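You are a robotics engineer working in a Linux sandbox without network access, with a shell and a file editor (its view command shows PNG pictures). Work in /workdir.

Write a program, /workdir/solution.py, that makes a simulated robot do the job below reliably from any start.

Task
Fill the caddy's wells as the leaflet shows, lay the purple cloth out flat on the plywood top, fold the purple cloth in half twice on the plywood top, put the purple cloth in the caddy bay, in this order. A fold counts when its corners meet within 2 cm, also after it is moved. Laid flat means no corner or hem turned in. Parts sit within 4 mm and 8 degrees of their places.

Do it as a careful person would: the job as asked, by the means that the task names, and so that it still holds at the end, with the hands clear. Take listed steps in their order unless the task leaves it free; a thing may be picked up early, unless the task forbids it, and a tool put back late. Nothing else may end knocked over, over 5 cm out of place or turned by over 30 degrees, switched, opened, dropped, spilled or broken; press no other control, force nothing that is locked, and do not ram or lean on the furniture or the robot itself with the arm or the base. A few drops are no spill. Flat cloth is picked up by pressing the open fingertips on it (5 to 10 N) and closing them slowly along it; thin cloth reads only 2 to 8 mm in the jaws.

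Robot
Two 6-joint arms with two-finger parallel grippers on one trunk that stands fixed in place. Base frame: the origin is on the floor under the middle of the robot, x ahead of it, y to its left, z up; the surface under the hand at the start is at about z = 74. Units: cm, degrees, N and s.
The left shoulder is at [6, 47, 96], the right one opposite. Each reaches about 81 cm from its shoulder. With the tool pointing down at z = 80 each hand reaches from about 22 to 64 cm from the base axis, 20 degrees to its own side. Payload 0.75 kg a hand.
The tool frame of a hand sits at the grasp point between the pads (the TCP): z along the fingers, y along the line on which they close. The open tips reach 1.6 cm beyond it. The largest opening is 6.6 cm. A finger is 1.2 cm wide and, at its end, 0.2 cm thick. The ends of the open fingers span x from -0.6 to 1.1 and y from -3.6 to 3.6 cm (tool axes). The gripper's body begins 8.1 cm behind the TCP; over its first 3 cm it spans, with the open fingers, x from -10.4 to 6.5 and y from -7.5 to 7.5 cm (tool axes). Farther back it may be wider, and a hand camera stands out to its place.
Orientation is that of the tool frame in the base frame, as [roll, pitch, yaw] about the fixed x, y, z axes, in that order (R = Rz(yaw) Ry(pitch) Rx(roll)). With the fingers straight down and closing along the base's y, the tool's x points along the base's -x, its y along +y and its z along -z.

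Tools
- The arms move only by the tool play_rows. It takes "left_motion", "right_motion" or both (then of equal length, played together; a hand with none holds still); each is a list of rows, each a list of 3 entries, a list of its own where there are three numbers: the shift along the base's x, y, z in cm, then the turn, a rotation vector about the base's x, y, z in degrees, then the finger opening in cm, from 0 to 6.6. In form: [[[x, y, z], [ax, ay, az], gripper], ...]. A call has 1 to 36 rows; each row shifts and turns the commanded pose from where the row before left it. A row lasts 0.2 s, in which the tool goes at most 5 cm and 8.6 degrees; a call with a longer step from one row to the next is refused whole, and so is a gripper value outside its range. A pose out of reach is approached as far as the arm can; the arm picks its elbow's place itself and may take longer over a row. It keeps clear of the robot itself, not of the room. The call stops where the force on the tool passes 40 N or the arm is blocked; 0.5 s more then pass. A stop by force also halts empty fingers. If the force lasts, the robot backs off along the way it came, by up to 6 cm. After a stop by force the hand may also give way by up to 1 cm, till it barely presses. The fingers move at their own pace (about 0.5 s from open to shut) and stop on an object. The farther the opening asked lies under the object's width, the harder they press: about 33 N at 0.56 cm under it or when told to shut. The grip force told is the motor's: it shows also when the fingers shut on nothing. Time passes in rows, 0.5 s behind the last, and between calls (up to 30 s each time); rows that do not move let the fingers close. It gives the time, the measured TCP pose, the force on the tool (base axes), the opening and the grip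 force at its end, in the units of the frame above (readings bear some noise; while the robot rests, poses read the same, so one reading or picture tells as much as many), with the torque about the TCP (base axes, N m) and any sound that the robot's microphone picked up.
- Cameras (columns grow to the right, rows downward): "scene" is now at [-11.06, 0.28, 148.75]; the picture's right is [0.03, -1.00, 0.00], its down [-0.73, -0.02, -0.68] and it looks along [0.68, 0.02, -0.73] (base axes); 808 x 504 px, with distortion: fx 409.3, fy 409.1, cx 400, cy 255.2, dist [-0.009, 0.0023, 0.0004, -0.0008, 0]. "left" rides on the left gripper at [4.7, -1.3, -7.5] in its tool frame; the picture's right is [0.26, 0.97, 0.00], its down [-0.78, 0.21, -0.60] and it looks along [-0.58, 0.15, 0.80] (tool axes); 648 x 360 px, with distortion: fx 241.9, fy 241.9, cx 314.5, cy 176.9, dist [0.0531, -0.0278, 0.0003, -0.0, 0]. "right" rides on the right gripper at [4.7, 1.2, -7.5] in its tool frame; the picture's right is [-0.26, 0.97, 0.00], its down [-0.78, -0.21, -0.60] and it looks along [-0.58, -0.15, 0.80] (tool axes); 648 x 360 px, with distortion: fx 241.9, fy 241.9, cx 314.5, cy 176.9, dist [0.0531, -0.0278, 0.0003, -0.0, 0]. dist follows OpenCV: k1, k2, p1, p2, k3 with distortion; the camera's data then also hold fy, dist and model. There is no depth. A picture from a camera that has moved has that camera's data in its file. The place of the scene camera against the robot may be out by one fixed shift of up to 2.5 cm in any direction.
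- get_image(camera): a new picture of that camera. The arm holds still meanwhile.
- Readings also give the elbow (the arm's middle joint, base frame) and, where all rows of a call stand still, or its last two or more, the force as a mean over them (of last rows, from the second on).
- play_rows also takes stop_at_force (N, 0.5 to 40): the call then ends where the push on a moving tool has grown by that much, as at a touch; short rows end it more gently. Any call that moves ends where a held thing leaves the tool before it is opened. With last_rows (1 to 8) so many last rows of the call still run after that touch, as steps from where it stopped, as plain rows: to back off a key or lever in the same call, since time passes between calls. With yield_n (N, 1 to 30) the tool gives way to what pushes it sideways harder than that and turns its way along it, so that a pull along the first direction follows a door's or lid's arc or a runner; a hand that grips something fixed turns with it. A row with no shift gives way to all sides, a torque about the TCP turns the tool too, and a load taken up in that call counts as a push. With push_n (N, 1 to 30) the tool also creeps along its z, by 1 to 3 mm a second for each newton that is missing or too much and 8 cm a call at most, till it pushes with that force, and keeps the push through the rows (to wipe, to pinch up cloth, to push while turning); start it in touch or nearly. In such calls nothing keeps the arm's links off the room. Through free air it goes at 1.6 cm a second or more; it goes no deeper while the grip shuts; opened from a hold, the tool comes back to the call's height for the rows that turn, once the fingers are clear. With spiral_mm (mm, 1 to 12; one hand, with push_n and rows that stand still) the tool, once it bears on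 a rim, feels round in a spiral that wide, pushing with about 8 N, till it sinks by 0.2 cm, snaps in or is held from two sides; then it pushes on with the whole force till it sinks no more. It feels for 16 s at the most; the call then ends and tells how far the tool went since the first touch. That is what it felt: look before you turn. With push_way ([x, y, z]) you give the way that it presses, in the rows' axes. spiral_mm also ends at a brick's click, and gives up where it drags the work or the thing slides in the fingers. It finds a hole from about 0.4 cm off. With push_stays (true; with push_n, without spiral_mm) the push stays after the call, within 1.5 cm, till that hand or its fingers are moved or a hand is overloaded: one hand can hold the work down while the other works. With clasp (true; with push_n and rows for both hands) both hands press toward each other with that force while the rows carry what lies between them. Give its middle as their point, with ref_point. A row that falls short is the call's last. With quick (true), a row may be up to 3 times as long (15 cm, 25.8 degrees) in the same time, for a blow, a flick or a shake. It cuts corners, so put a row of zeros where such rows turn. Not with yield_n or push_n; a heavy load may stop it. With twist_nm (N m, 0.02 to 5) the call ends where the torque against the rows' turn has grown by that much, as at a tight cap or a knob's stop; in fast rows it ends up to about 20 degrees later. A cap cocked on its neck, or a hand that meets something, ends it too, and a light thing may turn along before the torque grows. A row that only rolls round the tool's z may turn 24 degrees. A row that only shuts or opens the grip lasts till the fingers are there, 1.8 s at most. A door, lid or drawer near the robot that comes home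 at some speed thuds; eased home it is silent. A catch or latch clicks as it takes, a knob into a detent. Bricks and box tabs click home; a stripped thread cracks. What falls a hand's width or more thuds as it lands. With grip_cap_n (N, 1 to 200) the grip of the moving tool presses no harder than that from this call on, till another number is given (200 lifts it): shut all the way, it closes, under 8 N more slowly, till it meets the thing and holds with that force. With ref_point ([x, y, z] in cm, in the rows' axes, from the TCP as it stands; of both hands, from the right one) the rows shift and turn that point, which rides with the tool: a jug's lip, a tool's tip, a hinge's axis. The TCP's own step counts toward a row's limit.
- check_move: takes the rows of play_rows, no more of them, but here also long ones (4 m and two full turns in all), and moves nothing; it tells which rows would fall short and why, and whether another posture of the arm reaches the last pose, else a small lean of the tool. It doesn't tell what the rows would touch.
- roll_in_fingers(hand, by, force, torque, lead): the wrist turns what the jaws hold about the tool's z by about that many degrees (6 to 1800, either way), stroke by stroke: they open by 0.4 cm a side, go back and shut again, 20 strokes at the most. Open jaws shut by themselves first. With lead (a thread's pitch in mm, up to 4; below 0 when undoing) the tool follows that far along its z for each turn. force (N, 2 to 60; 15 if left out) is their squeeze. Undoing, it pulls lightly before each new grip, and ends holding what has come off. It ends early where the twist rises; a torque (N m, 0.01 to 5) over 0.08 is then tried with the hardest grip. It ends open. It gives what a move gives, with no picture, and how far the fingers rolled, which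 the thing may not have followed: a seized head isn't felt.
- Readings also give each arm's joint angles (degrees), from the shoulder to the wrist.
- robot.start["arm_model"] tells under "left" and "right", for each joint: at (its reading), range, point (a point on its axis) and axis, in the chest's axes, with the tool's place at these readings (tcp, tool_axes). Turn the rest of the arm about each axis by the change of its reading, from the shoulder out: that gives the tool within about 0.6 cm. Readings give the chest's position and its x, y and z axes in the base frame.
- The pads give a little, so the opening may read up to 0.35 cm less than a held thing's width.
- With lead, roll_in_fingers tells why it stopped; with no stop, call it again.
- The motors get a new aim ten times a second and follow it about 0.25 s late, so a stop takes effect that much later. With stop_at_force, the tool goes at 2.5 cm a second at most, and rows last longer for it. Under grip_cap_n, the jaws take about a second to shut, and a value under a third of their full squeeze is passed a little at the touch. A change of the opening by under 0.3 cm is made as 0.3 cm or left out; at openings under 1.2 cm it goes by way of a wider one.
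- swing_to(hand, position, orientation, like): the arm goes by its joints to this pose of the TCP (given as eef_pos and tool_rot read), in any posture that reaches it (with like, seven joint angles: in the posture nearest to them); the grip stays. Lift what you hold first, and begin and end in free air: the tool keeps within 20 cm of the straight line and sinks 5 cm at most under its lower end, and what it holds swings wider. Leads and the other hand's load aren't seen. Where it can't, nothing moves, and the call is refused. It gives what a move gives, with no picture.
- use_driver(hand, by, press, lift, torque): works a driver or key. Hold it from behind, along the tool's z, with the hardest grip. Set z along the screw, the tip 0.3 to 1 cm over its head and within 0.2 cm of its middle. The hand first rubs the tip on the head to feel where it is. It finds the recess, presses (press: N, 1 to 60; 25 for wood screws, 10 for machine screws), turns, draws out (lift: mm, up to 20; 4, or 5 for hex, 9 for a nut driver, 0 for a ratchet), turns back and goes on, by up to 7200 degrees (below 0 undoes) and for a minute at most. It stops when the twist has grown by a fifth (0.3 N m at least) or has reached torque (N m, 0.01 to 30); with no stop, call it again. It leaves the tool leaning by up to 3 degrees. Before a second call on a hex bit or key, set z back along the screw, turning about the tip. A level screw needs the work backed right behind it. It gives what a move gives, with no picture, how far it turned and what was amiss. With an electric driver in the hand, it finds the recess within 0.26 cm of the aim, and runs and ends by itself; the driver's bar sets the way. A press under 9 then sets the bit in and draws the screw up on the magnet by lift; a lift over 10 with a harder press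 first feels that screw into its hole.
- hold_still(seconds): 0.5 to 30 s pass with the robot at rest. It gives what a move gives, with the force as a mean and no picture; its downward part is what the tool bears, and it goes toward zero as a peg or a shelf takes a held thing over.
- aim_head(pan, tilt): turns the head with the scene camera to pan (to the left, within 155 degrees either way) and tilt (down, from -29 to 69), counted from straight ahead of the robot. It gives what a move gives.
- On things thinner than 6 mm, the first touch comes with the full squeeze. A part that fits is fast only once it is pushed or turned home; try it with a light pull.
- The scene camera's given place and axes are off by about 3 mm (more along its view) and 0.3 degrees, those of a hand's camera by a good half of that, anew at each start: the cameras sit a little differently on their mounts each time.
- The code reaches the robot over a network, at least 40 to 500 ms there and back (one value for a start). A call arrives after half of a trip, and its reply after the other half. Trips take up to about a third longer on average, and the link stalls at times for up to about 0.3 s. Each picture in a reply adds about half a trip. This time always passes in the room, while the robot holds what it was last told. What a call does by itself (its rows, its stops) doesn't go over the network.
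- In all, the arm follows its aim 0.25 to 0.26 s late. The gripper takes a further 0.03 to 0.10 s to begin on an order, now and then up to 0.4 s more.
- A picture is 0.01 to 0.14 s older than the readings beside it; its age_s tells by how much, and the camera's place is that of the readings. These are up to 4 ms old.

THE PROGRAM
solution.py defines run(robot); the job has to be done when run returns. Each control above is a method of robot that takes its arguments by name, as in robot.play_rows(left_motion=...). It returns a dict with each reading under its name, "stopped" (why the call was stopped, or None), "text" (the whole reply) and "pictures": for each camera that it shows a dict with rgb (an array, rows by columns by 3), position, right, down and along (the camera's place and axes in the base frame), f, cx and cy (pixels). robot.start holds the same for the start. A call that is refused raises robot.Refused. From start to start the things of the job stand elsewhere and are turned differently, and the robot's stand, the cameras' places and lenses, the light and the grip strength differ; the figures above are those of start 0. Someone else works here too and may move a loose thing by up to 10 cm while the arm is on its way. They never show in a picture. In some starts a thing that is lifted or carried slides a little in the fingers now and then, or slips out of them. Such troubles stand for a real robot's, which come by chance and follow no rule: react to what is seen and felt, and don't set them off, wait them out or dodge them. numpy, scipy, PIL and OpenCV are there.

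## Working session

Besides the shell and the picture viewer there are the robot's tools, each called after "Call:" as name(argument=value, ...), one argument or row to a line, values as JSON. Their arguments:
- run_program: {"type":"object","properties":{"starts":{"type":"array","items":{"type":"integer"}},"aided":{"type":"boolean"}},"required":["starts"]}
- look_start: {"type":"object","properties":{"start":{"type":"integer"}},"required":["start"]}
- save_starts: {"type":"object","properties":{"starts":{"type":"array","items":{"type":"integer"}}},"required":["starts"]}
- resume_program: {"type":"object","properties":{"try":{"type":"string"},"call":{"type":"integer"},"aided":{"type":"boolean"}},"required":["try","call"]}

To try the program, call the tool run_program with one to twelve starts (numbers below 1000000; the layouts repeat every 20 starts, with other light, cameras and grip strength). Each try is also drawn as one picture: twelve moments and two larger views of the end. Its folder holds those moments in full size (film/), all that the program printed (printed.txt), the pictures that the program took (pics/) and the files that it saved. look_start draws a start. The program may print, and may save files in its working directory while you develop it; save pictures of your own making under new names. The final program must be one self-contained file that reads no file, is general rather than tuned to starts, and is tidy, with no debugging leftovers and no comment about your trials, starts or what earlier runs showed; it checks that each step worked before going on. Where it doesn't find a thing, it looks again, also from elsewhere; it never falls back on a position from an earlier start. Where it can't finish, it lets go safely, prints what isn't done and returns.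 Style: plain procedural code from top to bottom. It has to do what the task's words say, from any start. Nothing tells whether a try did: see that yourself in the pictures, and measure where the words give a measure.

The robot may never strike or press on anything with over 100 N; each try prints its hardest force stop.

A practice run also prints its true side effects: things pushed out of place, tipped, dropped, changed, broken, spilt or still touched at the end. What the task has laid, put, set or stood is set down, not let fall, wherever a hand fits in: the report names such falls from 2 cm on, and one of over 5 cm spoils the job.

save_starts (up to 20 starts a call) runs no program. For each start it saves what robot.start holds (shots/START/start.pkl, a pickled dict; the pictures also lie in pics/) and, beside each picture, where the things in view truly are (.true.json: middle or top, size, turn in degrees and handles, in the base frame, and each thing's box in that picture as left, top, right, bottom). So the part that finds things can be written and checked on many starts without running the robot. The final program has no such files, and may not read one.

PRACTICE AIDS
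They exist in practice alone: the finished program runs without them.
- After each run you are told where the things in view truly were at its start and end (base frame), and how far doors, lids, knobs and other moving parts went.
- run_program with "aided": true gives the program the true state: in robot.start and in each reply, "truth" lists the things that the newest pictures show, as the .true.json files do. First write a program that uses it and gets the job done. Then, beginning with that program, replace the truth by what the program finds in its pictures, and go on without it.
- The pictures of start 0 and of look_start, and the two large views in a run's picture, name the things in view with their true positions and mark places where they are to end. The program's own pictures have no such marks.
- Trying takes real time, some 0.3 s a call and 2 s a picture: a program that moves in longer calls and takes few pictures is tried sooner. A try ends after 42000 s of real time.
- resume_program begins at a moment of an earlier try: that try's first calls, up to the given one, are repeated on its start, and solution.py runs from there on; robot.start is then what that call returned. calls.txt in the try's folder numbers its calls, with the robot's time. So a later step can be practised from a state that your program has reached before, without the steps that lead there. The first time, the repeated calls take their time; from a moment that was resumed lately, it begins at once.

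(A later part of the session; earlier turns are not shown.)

```bash
cd /workdir && cat src/flatten.py
```

```text
# ------------------------------------------------- laying the cloth out flat

# Drawn along the top, the cloth rolls off the flaps that lie under its trailing side by this share of the way.
UNROLLING = 0.38
HOLD_INSET, ROOM_SIZE = 2.5, (100, 130)
ROOM_CORNER = np.array([0.0, -30.0])
CORNER_REACH, BLUNTEST, CURL_OPENING, FARTHEST_PUSH = 20.9, 0.75, 3.0, 61.5
# A corner that curls under hooks in when it lands first in a fold, as the near ones do: the harm at each corner's place.
CURL_HARM, SHARP_CORNER, RIPPLED_HEM = (0.6, 1, 1, 0), 104, 28.85


def as_complex(points):
    return np.asarray(points, float) @ [1, 1j]


def room_maps(job, keep_in_view=True):
    """Over a grid of the top: by how much each place is out of bounds for the cloth, and for the fingers that draw it."""
    points = lattice(range(ROOM_SIZE[0]), range(ROOM_SIZE[1]), [0]) + at_height(ROOM_CORNER, job["table"])
    hidden = 0 if keep_in_view else job["top"][:, 0].min() + 2.5 - near_edge(job)
    edge, leaflet = inside_top(job, points + [hidden, 0, 0]), leaflet_distance(job, points)
    caddy = caddy_local(job, points)[:, 1] - CADDY_HALF[1]
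    reach = np.linalg.norm((points - SHOULDER["left"])[:, :2], axis=1)
    parts = box_distance(caddy_local(job, points)[:, :2], (BAY_END, -CADDY_HALF[1]), CADDY_HALF)
    for_cloth = np.max([0.5 - edge, 1.5 - caddy, 2.5 - leaflet], 0)
    for_fingers = np.max([4.5 - edge, 4 - caddy, 7 - parts, 7 - leaflet, reach - 65, 25 - reach, NEAREST_X - points[:, 0]], 0)
    return [np.maximum(excess, 0).reshape(ROOM_SIZE) for excess in (for_cloth, for_fingers)]


def excess_at(room, places):
    x, y = places.real - ROOM_CORNER[0] + 0.5, places.imag - ROOM_CORNER[1] + 0.5
    return room[np.clip(x.astype(int), 0, ROOM_SIZE[0] - 1), np.clip(y.astype(int), 0, ROOM_SIZE[1] - 1)]


def holds_on(outline):
    """Places near the cloth's rim for a finger, and for every fifth degree sixteen of them that would push little cloth ahead."""
    places = outline - HOLD_INSET * normals_of(outline, 8)
    places = np.vstack([places[::3]] + [tip["xy"] + direction(tip["inward"]) * HOLD_INSET / math.sin(math.radians(max(tip["angle"], 50) / 2))
                                        for tip in tips_of(outline) for _ in range(3)])
    places = places[depths_in(outline, places) > HOLD_INSET - 0.5]
    ways = np.array([direction(way) for way in range(0, 360, 5)])
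    ahead = depths_in(outline[::4], (places[:, None] + 7.5 * ways).reshape(-1, 2)).reshape(-1, len(ways))
    pushed = ndimage.maximum_filter1d(ahead, 17, mode="wrap")
    table = []
    for way, excess in zip(ways, pushed.T):
        fit = np.flatnonzero(excess <= max(0, excess.min()))
        fit = fit[np.argsort(places[fit] @ turned(way, 90))]
        table.append(fit[np.linspace(0, len(fit) - 1, 16).round().astype(int)])
    return places, np.array(table)


def forget_corners(job):
    """The cloth's corners are counted anticlockwise from the one that points to job["facing"]; nothing is known of them yet."""
    job.update(facing=0.0, passed=np.zeros(4, bool), creases=np.zeros(4))


def cloth_model(job, outline, was_flat, within=1.2):
    """The cloth as the planner sees it: rim points with their normals and what they lack, and holds, all from its middle.

    The robot's platform hides the near strip of the top; a cloth that was flat is taken to be so there."""
    seen = (outline[:, 0] > PLATFORM[1][0] + 6) | (inside_top(job, outline) > 1.2)
    squares = squares_for(outline, seen)
    job["facing"] += wrap(squares[0][1] + 45 - job["facing"], 90)
    lacks = np.array([ndimage.uniform_filter1d(lacks_of(outline, *square), 3, mode="wrap") for square in squares])
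    lack = np.where(lacks.max(0) > np.where(seen, within, 12 if was_flat else 2), lacks.max(0), 0)
    if not lack.any():
        corners = box_corners(*squares[0], (CLOTH_SIDE, CLOTH_SIDE))
        outline = np.linspace(corners, np.roll(corners, -1, 0), 120, endpoint=False, axis=1).reshape(-1, 2)
        lack, lacks = np.zeros(len(outline)), np.zeros((1, len(outline)))
    middle = middle_of(outline)
    rank = 10 * lack + np.linalg.norm(outline - middle, axis=1)
    picks = [group[np.argmax(rank[group])] for group in np.array_split(np.arange(len(outline)), 30)]
    places, table = holds_on(outline)
    rim, normal, holds = as_complex(outline[picks] - middle), as_complex(normals_of(outline)[picks]), as_complex(places - middle)
    under = (rim - holds[:, None]) / normal
    over_flap = np.abs(under - np.clip(under.real, 0, lacks[0, picks])) < 1.8
    pinned = (over_flap & (lacks[0, picks] > 2)) @ ((normal[:, None] / normal).real > 0.7)
    return {"middle": as_complex(middle), "square": squares[0], "lacks": lack, "rim": rim, "normal": normal, "lack": lack[picks],
            "holds": holds, "table": table, "beside": np.argmin(np.abs(under), 1), "unrolling": UNROLLING * np.where(pinned, 0.3, 1),
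            "spread": 11.5 * (area_of(outline) / CLOTH_SIDE ** 2) ** 0.25}


def tried_slides(cloth, rooms, goal, period, plans):
    """The cost of each plan of three slides (heading against the cloth, choice of hold, length), and each slide's ends and spin."""
    count = len(plans)
    middle, spin = np.full(count, cloth["middle"]), np.ones(count, complex)
    opened, cost, ends = np.zeros((count, len(cloth["rim"]))), np.zeros(count), []
    wanted = np.where(cloth["lack"] > 0, 1.2 * cloth["lack"] + 1.2, 0)
    for weight, (way, choice, length) in zip((1, 1, 2), plans.transpose(1, 2, 0)):
        index = cloth["table"][np.round(way / 5).astype(int) % 72, np.clip(choice * 16, 0, 15).astype(int)]
        length = np.where(length > 2, length, 0)
        rim = cloth["rim"] + cloth["normal"] * np.minimum(opened, cloth["lack"])
        hold = cloth["holds"][index] + (rim - cloth["rim"])[np.arange(count), cloth["beside"][index]]
        pull, start = spin * np.exp(1j * np.radians(way)), middle + spin * hold
        off, first, travel = np.angle(spin * hold / pull), spin, 0
        for share in (1 / 3, 2 / 3, 1):
            before, facing = middle[:, None] + spin[:, None] * rim, spin[:, None] * cloth["normal"]
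            swung = 2 * np.arctan(np.tan(off / 2) * np.exp(-share * length * np.abs(hold) / (np.abs(hold) ** 2 + cloth["spread"] ** 2)))
            finger, spin = start + pull * length * share, first * np.exp(1j * (swung - off))
            middle = finger - spin * hold
            after = middle[:, None] + spin[:, None] * rim
            travel = travel - ((after - before) * facing.conj()).real
            outside = excess_at(rooms[0], after).max(1)
            cost += 0.15 * outside + 0.15 * outside ** 2 + 10 * (length > 0) * excess_at(rooms[1], finger)
        opened += cloth["unrolling"][index] * np.maximum(travel - 3, 0)
        left = np.sqrt(np.maximum(wanted - opened, 0)).sum(1)
        astray = (np.abs(middle + spin * (as_complex(cloth["square"][0]) - cloth["middle"]) - as_complex(goal[0]))
                  + 0.3 * np.abs(wrap(cloth["square"][1] + np.degrees(np.angle(spin)) - goal[1], period)))
        stretched = np.maximum(np.abs(finger - as_complex(SHOULDER["left"][:2])) - FARTHEST_PUSH, 0)
        cost += (length > 0) * (0.5 + 0.02 * length + 10 * excess_at(rooms[1], start) + 10 * stretched)
        cost += weight * (left + 0.02 * astray) if wanted.any() else astray * (0.1 if weight == 1 else 1.0)
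        ends.append(np.c_[start, finger, spin])
    return cost + 1000 * (plans[:, 0, 2] <= 2), ends


def slide_toward(job, cloth, goal, period=90):
    """Make the first slide of the best plan, which is bred from random ones. Gives how far it should have turned the cloth."""
    rooms, chance = room_maps(job, cloth["lacks"].any()), np.random.default_rng(int(10 * job["time"]))
    plans = chance.random((15000, 3, 3)) * [360, 1, 40] - [0, 0, 4]
    plans[::2, 2, 2] = plans[::4, 1, 2] = 0
    for width in (1.0, 1.0, 0.7, 0.7, 0.5, 0.3, 0.2, 0.1):
        parents = plans[np.argsort(tried_slides(cloth, rooms, goal, period, plans)[0])[:int(30 + 400 * width)]]
        plans = parents[chance.integers(len(parents), size=5000)]
        plans += chance.normal(size=plans.shape) * [20, 0.25, 5] * width * (chance.random((5000, 3, 1)) < 0.7)
        fresh = chance.random((5000, 3)) < 0.15 * width
        plans[fresh] = chance.random((fresh.sum(), 3)) * [360, 1, 40] - [0, 0, 4]
        plans = np.vstack([parents, plans])
    cost, ends = tried_slides(cloth, rooms, goal, period, plans)
    job["plan"] = [e[np.argmin(cost)] for e in ends]  # DEV
    note("plan", cost.min(), [e.round(0).tolist() for e in job["plan"]])
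    start, end, spin = ends[0][np.argmin(cost)]
    slide(job, np.array([start.real, start.imag]), np.array([end.real, end.imag]))
    job["facing"] += np.angle(spin, deg=True)
    job["passed"] &= job["creases"] == 0
    return np.angle(spin, deg=True)


def closer_tip(job, tip):
    """The tip of the cloth as the left hand's camera sees it; None if there is none near its place."""
    rot = pinch_rot(job, "left", tip["xy"], tip["inward"], range(0, 360, 30))[1]
    outline, seen, _ = close_outline(job, "left", tip["xy"], 21, rot)
    tips = [(np.linalg.norm(near["xy"] - tip["xy"]) + abs(wrap(near["inward"] - tip["inward"])) / 20 + near["angle"] / 50, near)
            for near in (tips_of(outline, 3, 150) if seen.any() else []) if seen[near["index"]]]
    cost, near = min(tips, key=lambda choice: choice[0], default=(np.inf, None))
    note("closer", cost, near and near["xy"] - tip["xy"])
    return near if cost < 12 else None


def pinch_tip(job, tip):
    """Pinch the cloth just inside a tip, wider and farther in each time. Gives the hand's orientation if it holds, else None."""
    inward = direction(tip["inward"])
    cost, rot = pinch_rot(job, "left", tip["xy"] + 3 * inward, tip["inward"], range(0, 360, 15))
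    for opening in (4.6, 5.6, FULL_OPEN) if cost < 90 else ():
        pose = tip_pose(job, tip["xy"] + inward * (opening / 2 + 0.6), 0, rot)
        move(job, "left", [raised(pose, 4), raised(pose, 0.2)], opening, step=3)
        if gather(job, ["left"], 6):
            return rot
        move(job, "left", [raised(pose, 3)])
    move(job, "left", [raised(aimed_pose(job, "left"), 6)], FULL_OPEN)
    return None


def hang_and_lay(job, tip):
    """Lift the cloth by a tip till it hangs free, and draw it out on the top with its flaps underneath. Gives where the tip was left."""
    tip = closer_tip(job, tip)
    rot = None if tip is None else pinch_tip(job, tip)
    if rot is None:
        return None
    azimuth = wrap(180 + heading(-rot[:, 0]) - tip["inward"])
    way = direction(0 if abs(azimuth) <= 90 else 180)
    laying = tool_rot(wrap(azimuth, 180))
    middle = np.array([np.clip(job["top"][:, 0].min() + 24, 47, 53), job["top"][:, 1].max() - 15])
    path = [reaching_pose(job, "left", fingertips(job, "left")[:2], 16, rot)]
    path += [reaching_pose(job, "left", middle + way * far, height, laying) for far, height in ((-23.5, 39), (-4.5, 21), (14.5, 3), (17.5, 1))]
    note("lay", way, middle, [round(joint_margin(joints_at(job, "left", *p))) for p in path])
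    held = carry(job, {"left": path}, step=4.2)
    let_go(job, ["left"], way, 3.5)
    return middle + 17.5 * way if held else None


def best_tip(job, outline, last, aside):
    """The tip to lift the cloth by: sharp, within reach, and far from where it was last held or else from its middle.

    With aside, it is the one farthest from the cloth's longest chord instead."""
    anchor = middle_of(outline) - 3 if last is None else last
    room, tips = room_maps(job)[1], tips_of(outline, bluntest=175)
    first = outline[np.argmax(np.linalg.norm(outline - middle_of(outline), axis=1))]
    across = turned(unit(outline[np.argmax(np.linalg.norm(outline - first, axis=1))] - first), 90)
    return max(tips, key=lambda tip: (2 * abs((tip["xy"] - first) @ across) if aside else np.linalg.norm(tip["xy"] - anchor))
               - tip["angle"] / 20 - 3 * excess_at(room, as_complex([tip["xy"] + 3 * direction(tip["inward"])]))[0])


def tuck_of(outline, cloth, aim):
    """Of the stretches of the rim that are turned in, the one that faces most nearly toward aim: its heading, middle and width."""
    normals, ways, lacks = as_complex(normals_of(outline)), np.arange(0, 360, 3), cloth["lacks"]
    shares = np.exp(-(wrap(np.angle(normals, deg=True) - ways[:, None]) / 15) ** 2) * lacks ** 2
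    weights = shares.sum(1)
    peaks = np.flatnonzero((weights == ndimage.maximum_filter1d(weights, 15, mode="wrap")) & (weights > 0.4 * weights.max()))
    share = shares[peaks[np.argmin(np.abs(wrap(ways[peaks] - aim)))]]
    facing, middle = np.angle(share @ normals, deg=True), middle_of(outline)
    far = np.average(outline - middle, 0, share) @ direction(facing)
    return facing, middle + far * direction(facing), lacks[share > 0.2 * share.max()].max()


def corner_of(_, cloth, aim):
    """Of the corners of the cloth's square, the one that points most nearly toward aim: its heading, place and no width."""
    middle, yaw = cloth["square"]
    facing = aim + wrap(yaw + 45 - aim, 90)
    return facing, middle + CORNER_REACH * direction(facing), 0.0


def bring_round(job, outline, part_of, aim, goal, facing):
    """Slide the cloth till the part of its rim that now faces toward aim lies near the goal with that facing.

    Gives that part's heading, place and width, and the outline; or None."""
    for _ in range(10):
        cloth = cloth_model(job, outline, False, 0.8)
        if part_of is tuck_of and not cloth["lack"].any():
            break
        aim, place, width = part_of(outline, cloth, aim)
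        note("tuck", aim, place, width, "goal", goal)
        if abs(wrap(aim - facing)) < 22 and np.linalg.norm(place - goal) < 6.5:
            return aim, place, width, outline
        aim += slide_toward(job, dict(cloth, lack=0 * cloth["lack"], square=(place, aim)), (goal, facing), 360)
        outline = look_at_cloth(job)
        if outline is None:
            break
        _see(job, area_of(outline) / 900, 0, -1)  # DEV
    return None


def bring_to_edge(job, outline, part_of, aim):
    x = max(near_edge(job) + 23, 45)
    return bring_round(job, outline, part_of, aim, np.array([x, left_edge(job, x) - 5]), 90)


def open_over_edge(job, outline, aim):
    """Push a tucked stretch of the rim over the top's left edge, let it drop open there, and draw the cloth back.

    A wide flap is left alone, for its weight would pull the cloth off the top."""
    brought = bring_to_edge(job, outline, tuck_of, aim)
    if brought is not None and brought[2] < 9.5 and area_of(brought[3]) > 0.8 * CLOTH_SIDE ** 2:
        aim, place, width, outline = brought
        start = place - direction(aim) * (np.clip(width, 2, 7) + 6.1)
        end = np.array([place[0], left_edge(job, place[0]) - 2.3])
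        shove(job, start, aim - 90, wrap(90 - aim), end, np.clip(width - 1, 4, 6))
        job["facing"] += 90 - aim
        opposite = end - [0, np.max((start - outline) @ direction(aim)) - 4]
        slide(job, opposite, opposite - [0, 20])


def corner_view(job, corner, azimuths):
    """The handiest pose from which the left hand's camera sees a corner aslant, looking along one of these azimuths; or None."""
    views = []
    for azimuth in azimuths:
        for distance, tilt in ((23, 22), (29, 22), (35, 22), (29, 32)):
            pose = viewing_pose(job, "left", at_height(corner, job["table"]), distance, tool_rot(azimuth, tilt))
            q = joints_at(job, "left", *pose)
            if joint_margin(q) > 2 and q[2] < 143 and clearance(job, pose[0] + hand_points(FULL_OPEN) @ pose[1].T).min() > 2.5:
                views.append((distance + 0.3 * tilt + 0.05 * np.abs(q - job["left"]["q"]).max(), pose))
    return min(views, key=lambda view: view[0], default=(0, None))[1]


def meeting_of_hems(points, corner, inward):
    """Where the two hems meet, of which these points show the straight parts, and the direction into the cloth there; or None."""
    for width in (2.5, 0.8):
        starts, ways = [], []
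        for along in (inward - 45, inward + 45):
            local = turned(points - corner, -along)
            local = local[(np.abs(local[:, 1]) < width) & (local[:, 0] > 4.3) & (local[:, 0] < 13)]
            if len(local) < 10:
                return None
            middle = local.mean(0)
            slope = (local[:, 0] - middle[0]) @ local[:, 1] / (np.sum((local[:, 0] - middle[0]) ** 2) + 10)
            starts.append(corner + turned(middle, along))
            ways.append(turned(unit([1, slope]), along))
        corner = starts[0] + ways[0] * np.linalg.solve(np.c_[ways[0], -ways[1]], starts[1] - starts[0])[0]
        inward = heading(ways[0] + ways[1])
    return corner, inward


def look_at_corner(job, corner, inward, turns):
    """Look at a corner, turned by one of these angles from its inward direction.

    Gives where its hems meet, the direction inward, how far the tip falls short of there, and the picture; or None."""
    pose = corner_view(job, corner + 2 * direction(inward), inward + np.array(turns))
    if pose is None:
        return None
    cross_to(job, "left", pose, FULL_OPEN, rest=2)
    resync(job, ["left"])
    outline, seen, cam = outline_in_hand(job, "left")
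    met = meeting_of_hems(outline[seen], corner, inward)
    if met is None:
        return None
    gaps = np.linalg.norm(outline - met[0], axis=1)
    note("corner", met[0], met[1], "short", gaps.min(), "view", wrap(heading(-pose[1][:, 0]) - inward), seen[np.argmin(gaps)]); _corner_truth(job, met[0])
    return (*met, gaps.min(), cam) if seen[np.argmin(gaps)] else None


def faulty_corner(job, middle, dressings):
    """Look at the corners that haven't passed, from outside or from the side, where a raised tip falls short like one that is turned in.

    Gives the number of the first such corner, or None."""
    facings = job["facing"] + 90 * np.arange(4)
    for index in np.argsort(np.abs(wrap(facings - 90))):
        corner = middle + CORNER_REACH * direction(facings[index])
        if not job["passed"][index] and min(corner[0] - near_edge(job), inside_top(job, corner)) > -2:
            sight = look_at_corner(job, corner, facings[index] + 180, range(-90, 91, 15))
            if sight and sight[2] > BLUNTEST + 0.1 * dressings:
                return index
            job["passed"][index] = bool(sight)
    return None


def curl_down(job, x, edge):
    """Draw the corner that hangs over the top's edge back with one fingertip, while the other bends it down along the top's side."""
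    rot = rot_x(-18) @ tool_rot(0)
    poses = [(np.array([x, edge + out, job["table"] + high]) - rot @ (TIP + [0, CURL_OPENING / 2, 0]), rot)
             for out, high in ((-2.5, 6), (-2, 1), (1, 0.3), (1, -0.7))]
    cross_to(job, "left", poses[0], CURL_OPENING, rest=2)
    resync(job, ["left"])
    move(job, "left", poses[1:2], step=2)
    arrive(job, {"left": poses[2]}, 0.25, 2, step=1)
    move(job, "left", poses[3:], step=0.5)
    stroke(job, ["left"], 6, CURL_OPENING, [0, -1.0, 0])
    _curling(job, edge)  # DEV
    stroke(job, ["left"], 6, FULL_OPEN, rot[:, 1] * (CURL_OPENING - FULL_OPEN) / 2 - [0, 0.7, 0])
    _curling(job, edge)  # DEV
    pose = aimed_pose(job, "left")
    move(job, "left", [(pose[0] + [0, 1, 2], rot), raised(pose, 8)], rest=2)
    resync(job, ["left"])


def dress_corner(job, outline, index):
    """Open out a corner by bending it down at the top's left edge. One that was tucked under stays creased."""
    brought = bring_to_edge(job, outline, corner_of, job["facing"] + 90 * index)
    sight = brought and look_at_corner(job, brought[1], brought[0] + 180, (180, 165, 195))
    if sight:
        corner, inward, short, cam = sight
        edge = edge_in_hand(job, cam, corner[0], 3)
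        shove(job, corner + 9.3 * direction(inward), wrap(inward + 90), wrap(-90 - inward), np.array([corner[0], edge - 2.3]), 2.3)
        curl_down(job, corner[0], edge)
        job["facing"] = 90.0 - 90 * index
        job["creases"][index] = max(job["creases"][index], min(4 + 16 * short, 30))
        outline = look_at_cloth(job)
    if sight and outline is not None:
        opposite = outline[np.argmin(outline[:, 1])]
        start = opposite + 4 * unit(middle_of(outline) - opposite)
        slide(job, start, start - [0, 12])


def only_corners_lack(outline, cloth):
    corners = box_corners(*cloth["square"], (CLOTH_SIDE, CLOTH_SIDE))
    lacking = outline[cloth["lacks"] > 0] if cloth["lacks"].any() else corners
    return cloth["lacks"].max() < 3.5 and np.linalg.norm(lacking[:, None] - corners, axis=2).min(1).max() < 8


def hem_survey(job, middle, yaw):
    """How round the corners look from inside, anticlockwise from the far left one, and the length of the shorter side hem."""
    roundness, lengths = [], []
    for side in (1, -1):
        outline, seen, _ = close_outline(job, "left", middle + direction(yaw + 90) * side * 14.5, 28, tool_rot(yaw + 90 * side))
        points = turned(outline[seen] - middle, -yaw)
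        lengths += [np.ptp([edge_along(points, 0, end * (HALF - 0.3), side * 12, 16) for end in (-1, 1)])]
        tips = [tip for tip in (tips_of(outline, 1.5, 150) if seen.any() else []) if seen[tip["index"]]]
        for end in (side, -side):
            corner = middle + turned([end * HALF, side * HALF], yaw)
            roundness += [min((tip["angle"] for tip in tips if np.linalg.norm(tip["xy"] - corner) < 3.5), default=0)]
    note("SURVEY", np.array(roundness), np.array(lengths)); _gaps(job, "survey")
    return np.maximum(np.array(roundness) - SHARP_CORNER, 0), np.nan_to_num(lengths, nan=CLOTH_SIDE).min()


def ready_to_fold(job, outline, square, goal, dressings):
    """Whether the flat cloth will fold well as it lies. If not, turn its creased corners to the far side, or draw out its ripples."""
    middle, yaw = square
    roundness, length = hem_survey(job, middle, yaw)
    first = round((job["facing"] - yaw - 45) / 90)
    job["passed"] &= np.roll(roundness, -first) < 8
    job["creases"] = np.maximum(job["creases"], np.roll(roundness, -first))
    harms = [np.roll(job["creases"], first + quarters) @ CURL_HARM for quarters in range(4)]
    note("CREASES", np.roll(job["creases"], first), np.array(harms))
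    if harms[0] > min(harms) + 5:
        bring_round(job, outline, corner_of, yaw - 45 - 90 * np.argmin(harms), goal[0] + CORNER_REACH * direction(-45), -45)
    elif length < RIPPLED_HEM:
        start = middle + direction(yaw) * (HALF - HOLD_INSET)
        slide(job, start, start + direction(yaw) * 5)
    else:
        return faulty_corner(job, middle, dressings) is None
    return False


def lay_flat(job, goal):
    """Open the cloth out and bring it to where it can be folded. Gives its middle and yaw there, or None."""
    least, idle, lays, last, lack, cures, dressings, leeway, surveys = np.inf, 0, 0, None, np.inf, 0, 0, 9, 0
    forget_corners(job)
    for _ in range(70):
        if job["time"] > DEV_LIMIT: return None  # DEV
        outline = look_at_cloth(job)
        if outline is None:
            return None
        share = area_of(outline) / CLOTH_SIDE ** 2
        span = 2 * cv2.minEnclosingCircle(outline.astype(np.float32))[1]
        _see(job, share, span, idle)  # DEV
        stuck = idle >= (2 if share < 0.55 else 3 if share < 0.76 else 7)
        if stuck or share < 0.28 or (0 <= lays < 3 and share < 0.55 and span < 37):
            last = hang_and_lay(job, best_tip(job, outline, last, stuck and share < 0.6))
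            least, idle, lays, lack, cures = np.inf, 0, max(lays, 0) + 1, np.inf, 0
            forget_corners(job)
            continue
        cloth = cloth_model(job, outline, lack == 0, 1.6 if lack == 0 else min(1.1 + 0.12 * cures, 1.35))
        if lack == 0 and cloth["lack"].any():
            job["passed"][:] = False
        if dressings < 6 and only_corners_lack(outline, cloth):
            faulty = faulty_corner(job, cloth["square"][0], dressings)
            note("FAULT", faulty, job["facing"], job["passed"] * 1, job["creases"]); _numbered(job)
            if faulty is not None:
                dress_corner(job, outline, faulty)
                least, idle, lack, dressings = np.inf, 0, np.inf, dressings + 1
                continue
            if job["passed"].all():
                cloth = cloth_model(job, outline, True, 1.8)
        lack = np.sqrt(cloth["lack"]).sum()
        note("lack", lack, cloth["lack"].max(), cloth["square"])
        if lack == 0:
            note("place", cloth["square"][0] - goal[0], cloth["square"][1], place_cost(job, *cloth["square"]), goal[2], leeway)
            if place_cost(job, *cloth["square"]) < goal[2] + leeway:
                if surveys == 3 or ready_to_fold(job, outline, cloth["square"], goal, dressings):
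                    return cloth["square"]
                surveys += 1
                continue
            leeway = min(leeway + 2, 25)
        idle = 0 if lack < (0.88 if share > 0.6 else 0.94) * least or lack == 0 else idle + 1
        least, lays, last = min(least, lack), -1, None
        if idle >= (1 if cures else 2) and share > 0.76 and cloth["lack"].max() < (10.5 if share > 0.82 else 6.5):
            open_over_edge(job, outline, -90 if cures else 90)
            cures += 1
        else:
            slide_toward(job, cloth, goal)
        job["passed"] &= lack == 0
    return None
```

```bash
cd /workdir && cat src/touch.py && cat exp_w0.py exp_w1.py
```

```text
# ------------------------------------------------------ touching the cloth

THINNEST_HOLD, NEAREST_X, SHOVE_OPENING = 0.08, 27.0, 4.0
DOWNWARD = [0, 0, -1]


def fingertips(job, hand):
    pos, rot = tool_pose(job, hand)
    return pos + rot @ TIP


def holds_cloth(job, hands):
    return all(job[hand]["opening"] > THINNEST_HOLD for hand in hands)


def tip_pose(job, xy, height, rot):
    """The pose with the fingertips' lower edge at this height over the top."""
    return at_height(xy, job["table"] + height + 0.5 * abs(rot[2, 0])) - rot @ TIP, rot


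def reaching_pose(job, hand, xy, height, rot):
    """The same, with the tool leaning to or from the shoulder as far as the arm's reach demands."""
    axis = np.cross(at_height(unit(xy - SHOULDER[hand][:2]), 0), UP)
    best = (-np.inf,)
    for lean in sorted(range(-30, 88, 3), key=abs):
        pose = tip_pose(job, xy, height, rot_vec(axis * lean) @ rot)
        best = max(best, (joint_margin(joints_at(job, hand, *pose)), pose), key=lambda choice: choice[0])
        if best[0] > 1:
            break
    return best[1]


def awkwardness(job, hand, pose, opening):
    """Grows as a pose on the top gets near the joints' bounds, or the hand near anything but the cloth."""
    q = joints_at(job, hand, *pose)
    if joint_margin(q) < -2:
        return 200 - joint_margin(q)
    points = pose[0] + hand_points(opening) @ pose[1].T
    body = points[-len(BODY_POINTS):]
    room = min(clearance(job, points).min(), caddy_distance(job, points).min(),
               np.maximum(body[:, 2] - job["table"], -inside_top(job, body)).min() - 1)
    return (0.03 * abs(q[5]) + 15 * max(0, 0.5 - joint_margin(q)) + 60 * max(0, 0.8 - room)
            + 4 * max(0, PLATFORM[1][0] - points[:, 0].min()))


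def pinch_rot(job, hand, xy, azimuth, swings=(0,)):
    """The cost and the orientation of the best pinch at xy; it raises a ridge along azimuth, or one of the swings from it."""
    best = (np.inf,)
    for cost, swing, tilt in sorted((0.6 * abs(wrap(swing, 180)) + 0.5 * abs(tilt), swing, tilt)
                                    for swing in swings for tilt in range(-32, 41, 4)):
        if cost < best[0]:
            rot = tool_rot(azimuth + swing, tilt)
            best = min(best, (cost + awkwardness(job, hand, tip_pose(job, xy, 0, rot), FULL_OPEN), rot), key=lambda choice: choice[0])
    return best


def touch_down(job, poses, opening, tolerance):
    """Lower the open fingertips to just over these poses, again and again until they are true along their line of closing."""
    move_together(job, {hand: [raised(backed(pose, 2), 3)] for hand, pose in poses.items()}, dict.fromkeys(poses, opening), rest=1)
    aims = dict(poses)
    for _ in range(4):
        move_together(job, {hand: [raised(pose, 2), raised(pose, 0.6)] for hand, pose in aims.items()}, step=1.5, rest=2)
        misses = {hand: tool_pose(job, hand)[0] - pose[0] for hand, pose in poses.items()}
        note("touch", [miss.round(2).tolist() for miss in misses.values()])
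        if all(abs(misses[hand] @ pose[1][:, 1]) < tolerance and np.linalg.norm(misses[hand][:2]) < 4 * tolerance for hand, pose in poses.items()):
            break
        aims = {hand: (pos - 0.8 * misses[hand] * [1, 1, 0], rot) for hand, (pos, rot) in aims.items()}


def stroke(job, hands, force, goal, drift=(0, 0, 0)):
    """Press the fingertips on the cloth and open or close them slowly along it, while the hand goes on by drift. Gives why it stopped early, or None."""
    opening = job[hands[0]]["grip"]
    grips = np.linspace(opening, goal, 2 + int(abs(opening - goal)))[1:]
    rows = [(np.array(drift) / len(grips), np.zeros(3), grip) for grip in grips]
    return play_together(job, dict.fromkeys(hands, still_rows(opening, 1 + force // 2) + rows + still_rows(goal, 1)),
                         push_n=force, push_way=DOWNWARD, grip_cap_n=200)


def lift_off(job, poses):
    """A press leaves the hands told to be deeper than they are: raise them to these poses till that has run out."""
    for _ in range(4):
        move_together(job, {hand: [pose] for hand, pose in poses.items()}, step=2.5, rest=2)
        low = max(pose[0][2] - tool_pose(job, hand)[0][2] for hand, pose in poses.items())
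        note("lifted", [(tool_pose(job, hand)[0] - pose[0]).round(1).tolist() for hand, pose in poses.items()])
        resync(job, poses)
        if low < 0.7:
            break


def gather(job, hands, force):
    """Pinch up the cloth between the open fingertips. Gives whether they hold it."""
    if stroke(job, hands, force, 0.0):
        play_together(job, dict.fromkeys(hands, still_rows(0, 2)))
    note("gathered", [(fingertips(job, h).round(2).tolist(), job[h]["opening"], job[h]["force"].tolist()) for h in hands])
    return holds_cloth(job, hands)


def carry(job, paths, **options):
    """Move hands that hold the cloth, going on where only a part of it has slid out. Gives whether they still hold it."""
    for _ in range(4):
        if not move_together(job, paths, **options) or not holds_cloth(job, paths):
            break
        hand = next(iter(paths))
        places = np.array([pos for pos, _ in paths[hand]])
        far = np.linalg.norm(places - tool_pose(job, hand)[0], axis=1)
        near = int(np.argmin(far))
        passed = near + 1 < len(far) and far[near + 1] < np.linalg.norm(places[near + 1] - places[near])
        paths = {hand: path[near + passed:] for hand, path in paths.items()}
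    note("carried", [(fingertips(job, h).round(1).tolist(), job[h]["opening"]) for h in paths])
    return holds_cloth(job, paths)


def let_go(job, hands, way, opening):
    """Open the fingers a little and draw them off the cloth, upward and along way."""
    play_together(job, {hand: still_rows(opening, 2) for hand in hands})
    poses = {hand: aimed_pose(job, hand) for hand in hands}
    paths = {hand: [reaching_pose(job, hand, (pos + rot @ TIP)[:2] + way * far, (pos + rot @ TIP)[2] - job["table"] + high, rot)
                    for far, high in ((0.5, 2.2), (1.5, 5), (1.5, 10))] for hand, (pos, rot) in poses.items()}
    if move_together(job, paths, step=2.5):
        move_together(job, {hand: path[-1:] for hand, path in paths.items()}, step=2.5)


def slide(job, start, end, hand="left", height=0.1):
    """Press a hand's shut fingers on the cloth at start, where it is this high, and draw it along to end."""
    places = np.linspace(start, end, 4)
    paths = [[reaching_pose(job, hand, xy, height, tool_rot(azimuth)) for xy in places] for azimuth in range(-120, 121, 30)]
    path = min(paths, key=lambda poses: sum(awkwardness(job, hand, pose, 0) for pose in poses))
    cross_to(job, hand, reaching_pose(job, hand, start, height + 7, path[0][1]), 0)
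    move(job, hand, [raised(path[0], 2.5), path[0]], step=2.5)
    move(job, hand, [path[0]] * 2 + path, step=2.8, rest=1, push_n=6, push_way=DOWNWARD)
    note("slid", fingertips(job, hand) - at_height(end, job["table"]))
    pos, rot = aimed_pose(job, hand)
    move(job, hand, [reaching_pose(job, hand, (pos + rot @ TIP)[:2], height + higher, rot) for higher in (3, 9)])


def shove(job, start, yaw, swing, end, back=0.0):
    """Press the left hand's open fingertips on the cloth at start, turn it by swing and push it to end, and then back by so much."""
    azimuths = [yaw + 90 + flip + np.linspace(0, swing, 2 + int(abs(swing) / 40)) for flip in (0, -180)]
    paths = [[tip_pose(job, start, 0.3, tool_rot(azimuth)) for azimuth in turn] + [tip_pose(job, end, 0.3, tool_rot(turn[-1]))]
             for turn in azimuths]
    path = min(paths, key=lambda poses: sum(awkwardness(job, "left", pose, SHOVE_OPENING) for pose in poses))
    pressing = {"step": 2.2, "turn": 8.3, "rest": 2, "push_n": 12, "push_way": DOWNWARD}
    cross_to(job, "left", raised(path[0], 6), SHOVE_OPENING)
    move(job, "left", [raised(path[0], 2.5), path[0]], step=2.5, rest=1)
    goal = fingertips(job, "left")[:2] + end - start
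    move(job, "left", [path[0]] * 3 + path, **pressing)
    short = at_height(goal - fingertips(job, "left")[:2], 0)
    if abs(short[1]) > 0.2:
        pos, rot = aimed_pose(job, "left")
        move(job, "left", [(pos + short, rot)], **pressing)
    note("shoved", short, goal - fingertips(job, "left")[:2], vec_rot(tool_pose(job, "left")[1] @ path[-1][1].T))
    if back:
        _flaps(job, "over", ["left"], 0, True)  # DEV
        pos, rot = aimed_pose(job, "left")
        move(job, "left", [(pos - [0, back, 0], rot)], **pressing)
    pose = aimed_pose(job, "left")
    move(job, "left", [raised(pose, 3), raised(pose, 9)], rest=2)
    resync(job, ["left"])


DEV_LIMIT = 3000


def arch(job, corner, inward, inset, wide, narrow, force=8):
    way = direction(inward)
    centre = corner + way * (inset + wide / 2)
    cost, rot = pinch_rot(job, "left", centre, inward + 90, (0, -8, 8))
    note('ARCH', cost, rot[:, 2])
    pose = tip_pose(job, centre, 0, rot)
    cross_to(job, "left", raised(pose, 6), wide)
    touch_down(job, {"left": pose}, wide, 0.12)
    drift = at_height(way * (wide - narrow) / 2, 0)
    stroke(job, ["left"], force, narrow, drift)
    hand_look(job, "left"); scene_look(job)
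    outer = fingertips(job, 'left')[:2] - way * job['left']['opening'] / 2
    note('ARCHED opening', job['left']['opening'], 'outer from corner', turned(outer - corner, -inward), 'top', job['robot'].truth['purple cloth']['top_z']); _corner_truth(job, outer)
    stroke(job, ["left"], force, wide, -drift)
    lift_off(job, {"left": raised(pose, 3)})
    move(job, "left", [raised(pose, 8)])


def test_fold(job, middle, yaw):
    outline = look_at_cloth(job)
    middle, yaw = cloth_model(job, outline, True, 1.8)['square']
    _gaps(job, 'flat')
    rots = {hand: rot for hand, (_, rot) in hem_pinches(job, middle, yaw).items()}
    park(job, "left")
    spots = pinch_hems(job, middle, yaw, rots)
    line = spots["left"] - spots["right"]
    centre, half = (spots["left"] + spots["right"]) / 2, np.linalg.norm(line) / 2 + 0.15
    end = np.array([max(NEAREST_X + 1.5 + abs(rots["right"][2, 0]), near_edge(job) + 1.5), centre[1] + 1])
    stops = [(centre, heading(line), LAYING[0][1])] + [(end + [short, 0], 90, height) for short, height in LAYING]
    paths = {hand: [reaching_pose(job, hand, xy + side * half * direction(along), height, rot_z(along - heading(line)) @ rots[hand])
                    for xy, along, height in stops] for hand, side in SIDES.items()}
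    for a, b, tag in ((0, 2, 'lifted'), (2, 3, 'hang 1'), (3, 4, 'landed'), (4, 9, 'laid 1')):
        carry(job, {hand: path[a:b] for hand, path in paths.items()}, step=2.8 if a < 3 else 2.2, rest=1)
        _flaps(job, tag, HANDS, 0)
    let_go(job, HANDS, 0.8 * direction(180), 2.0)
    _gaps(job, 'fold1')


def begin(robot):
    robot = _Spy(robot)
    first = robot.hold_still(seconds=0.5)
    job = resumed(robot)
    take_readings(job, first)
    for hand in HANDS:
        forget_command(job, hand)
    return job


def test_folds(job):
    outline = look_at_cloth(job)
    middle, yaw = cloth_model(job, outline, True, 1.8)['square']
    box = fold_twice(job, middle, yaw)
    return box


def run(robot):
    job = begin(robot)
    forget_corners(job)
    middle, yaw = np.array([33.61232492, 16.70117204]), 11.0
    for facing in (yaw + 45, yaw - 45):
        sight = look_at_corner(job, middle + CORNER_REACH * direction(facing), facing + 180, range(-180, 180, 15))
        arch(job, sight[0], sight[1], 0.8, 6.0, 1.2)
        look_at_corner(job, sight[0], sight[1], range(-180, 180, 15))
    test_folds(job)
```

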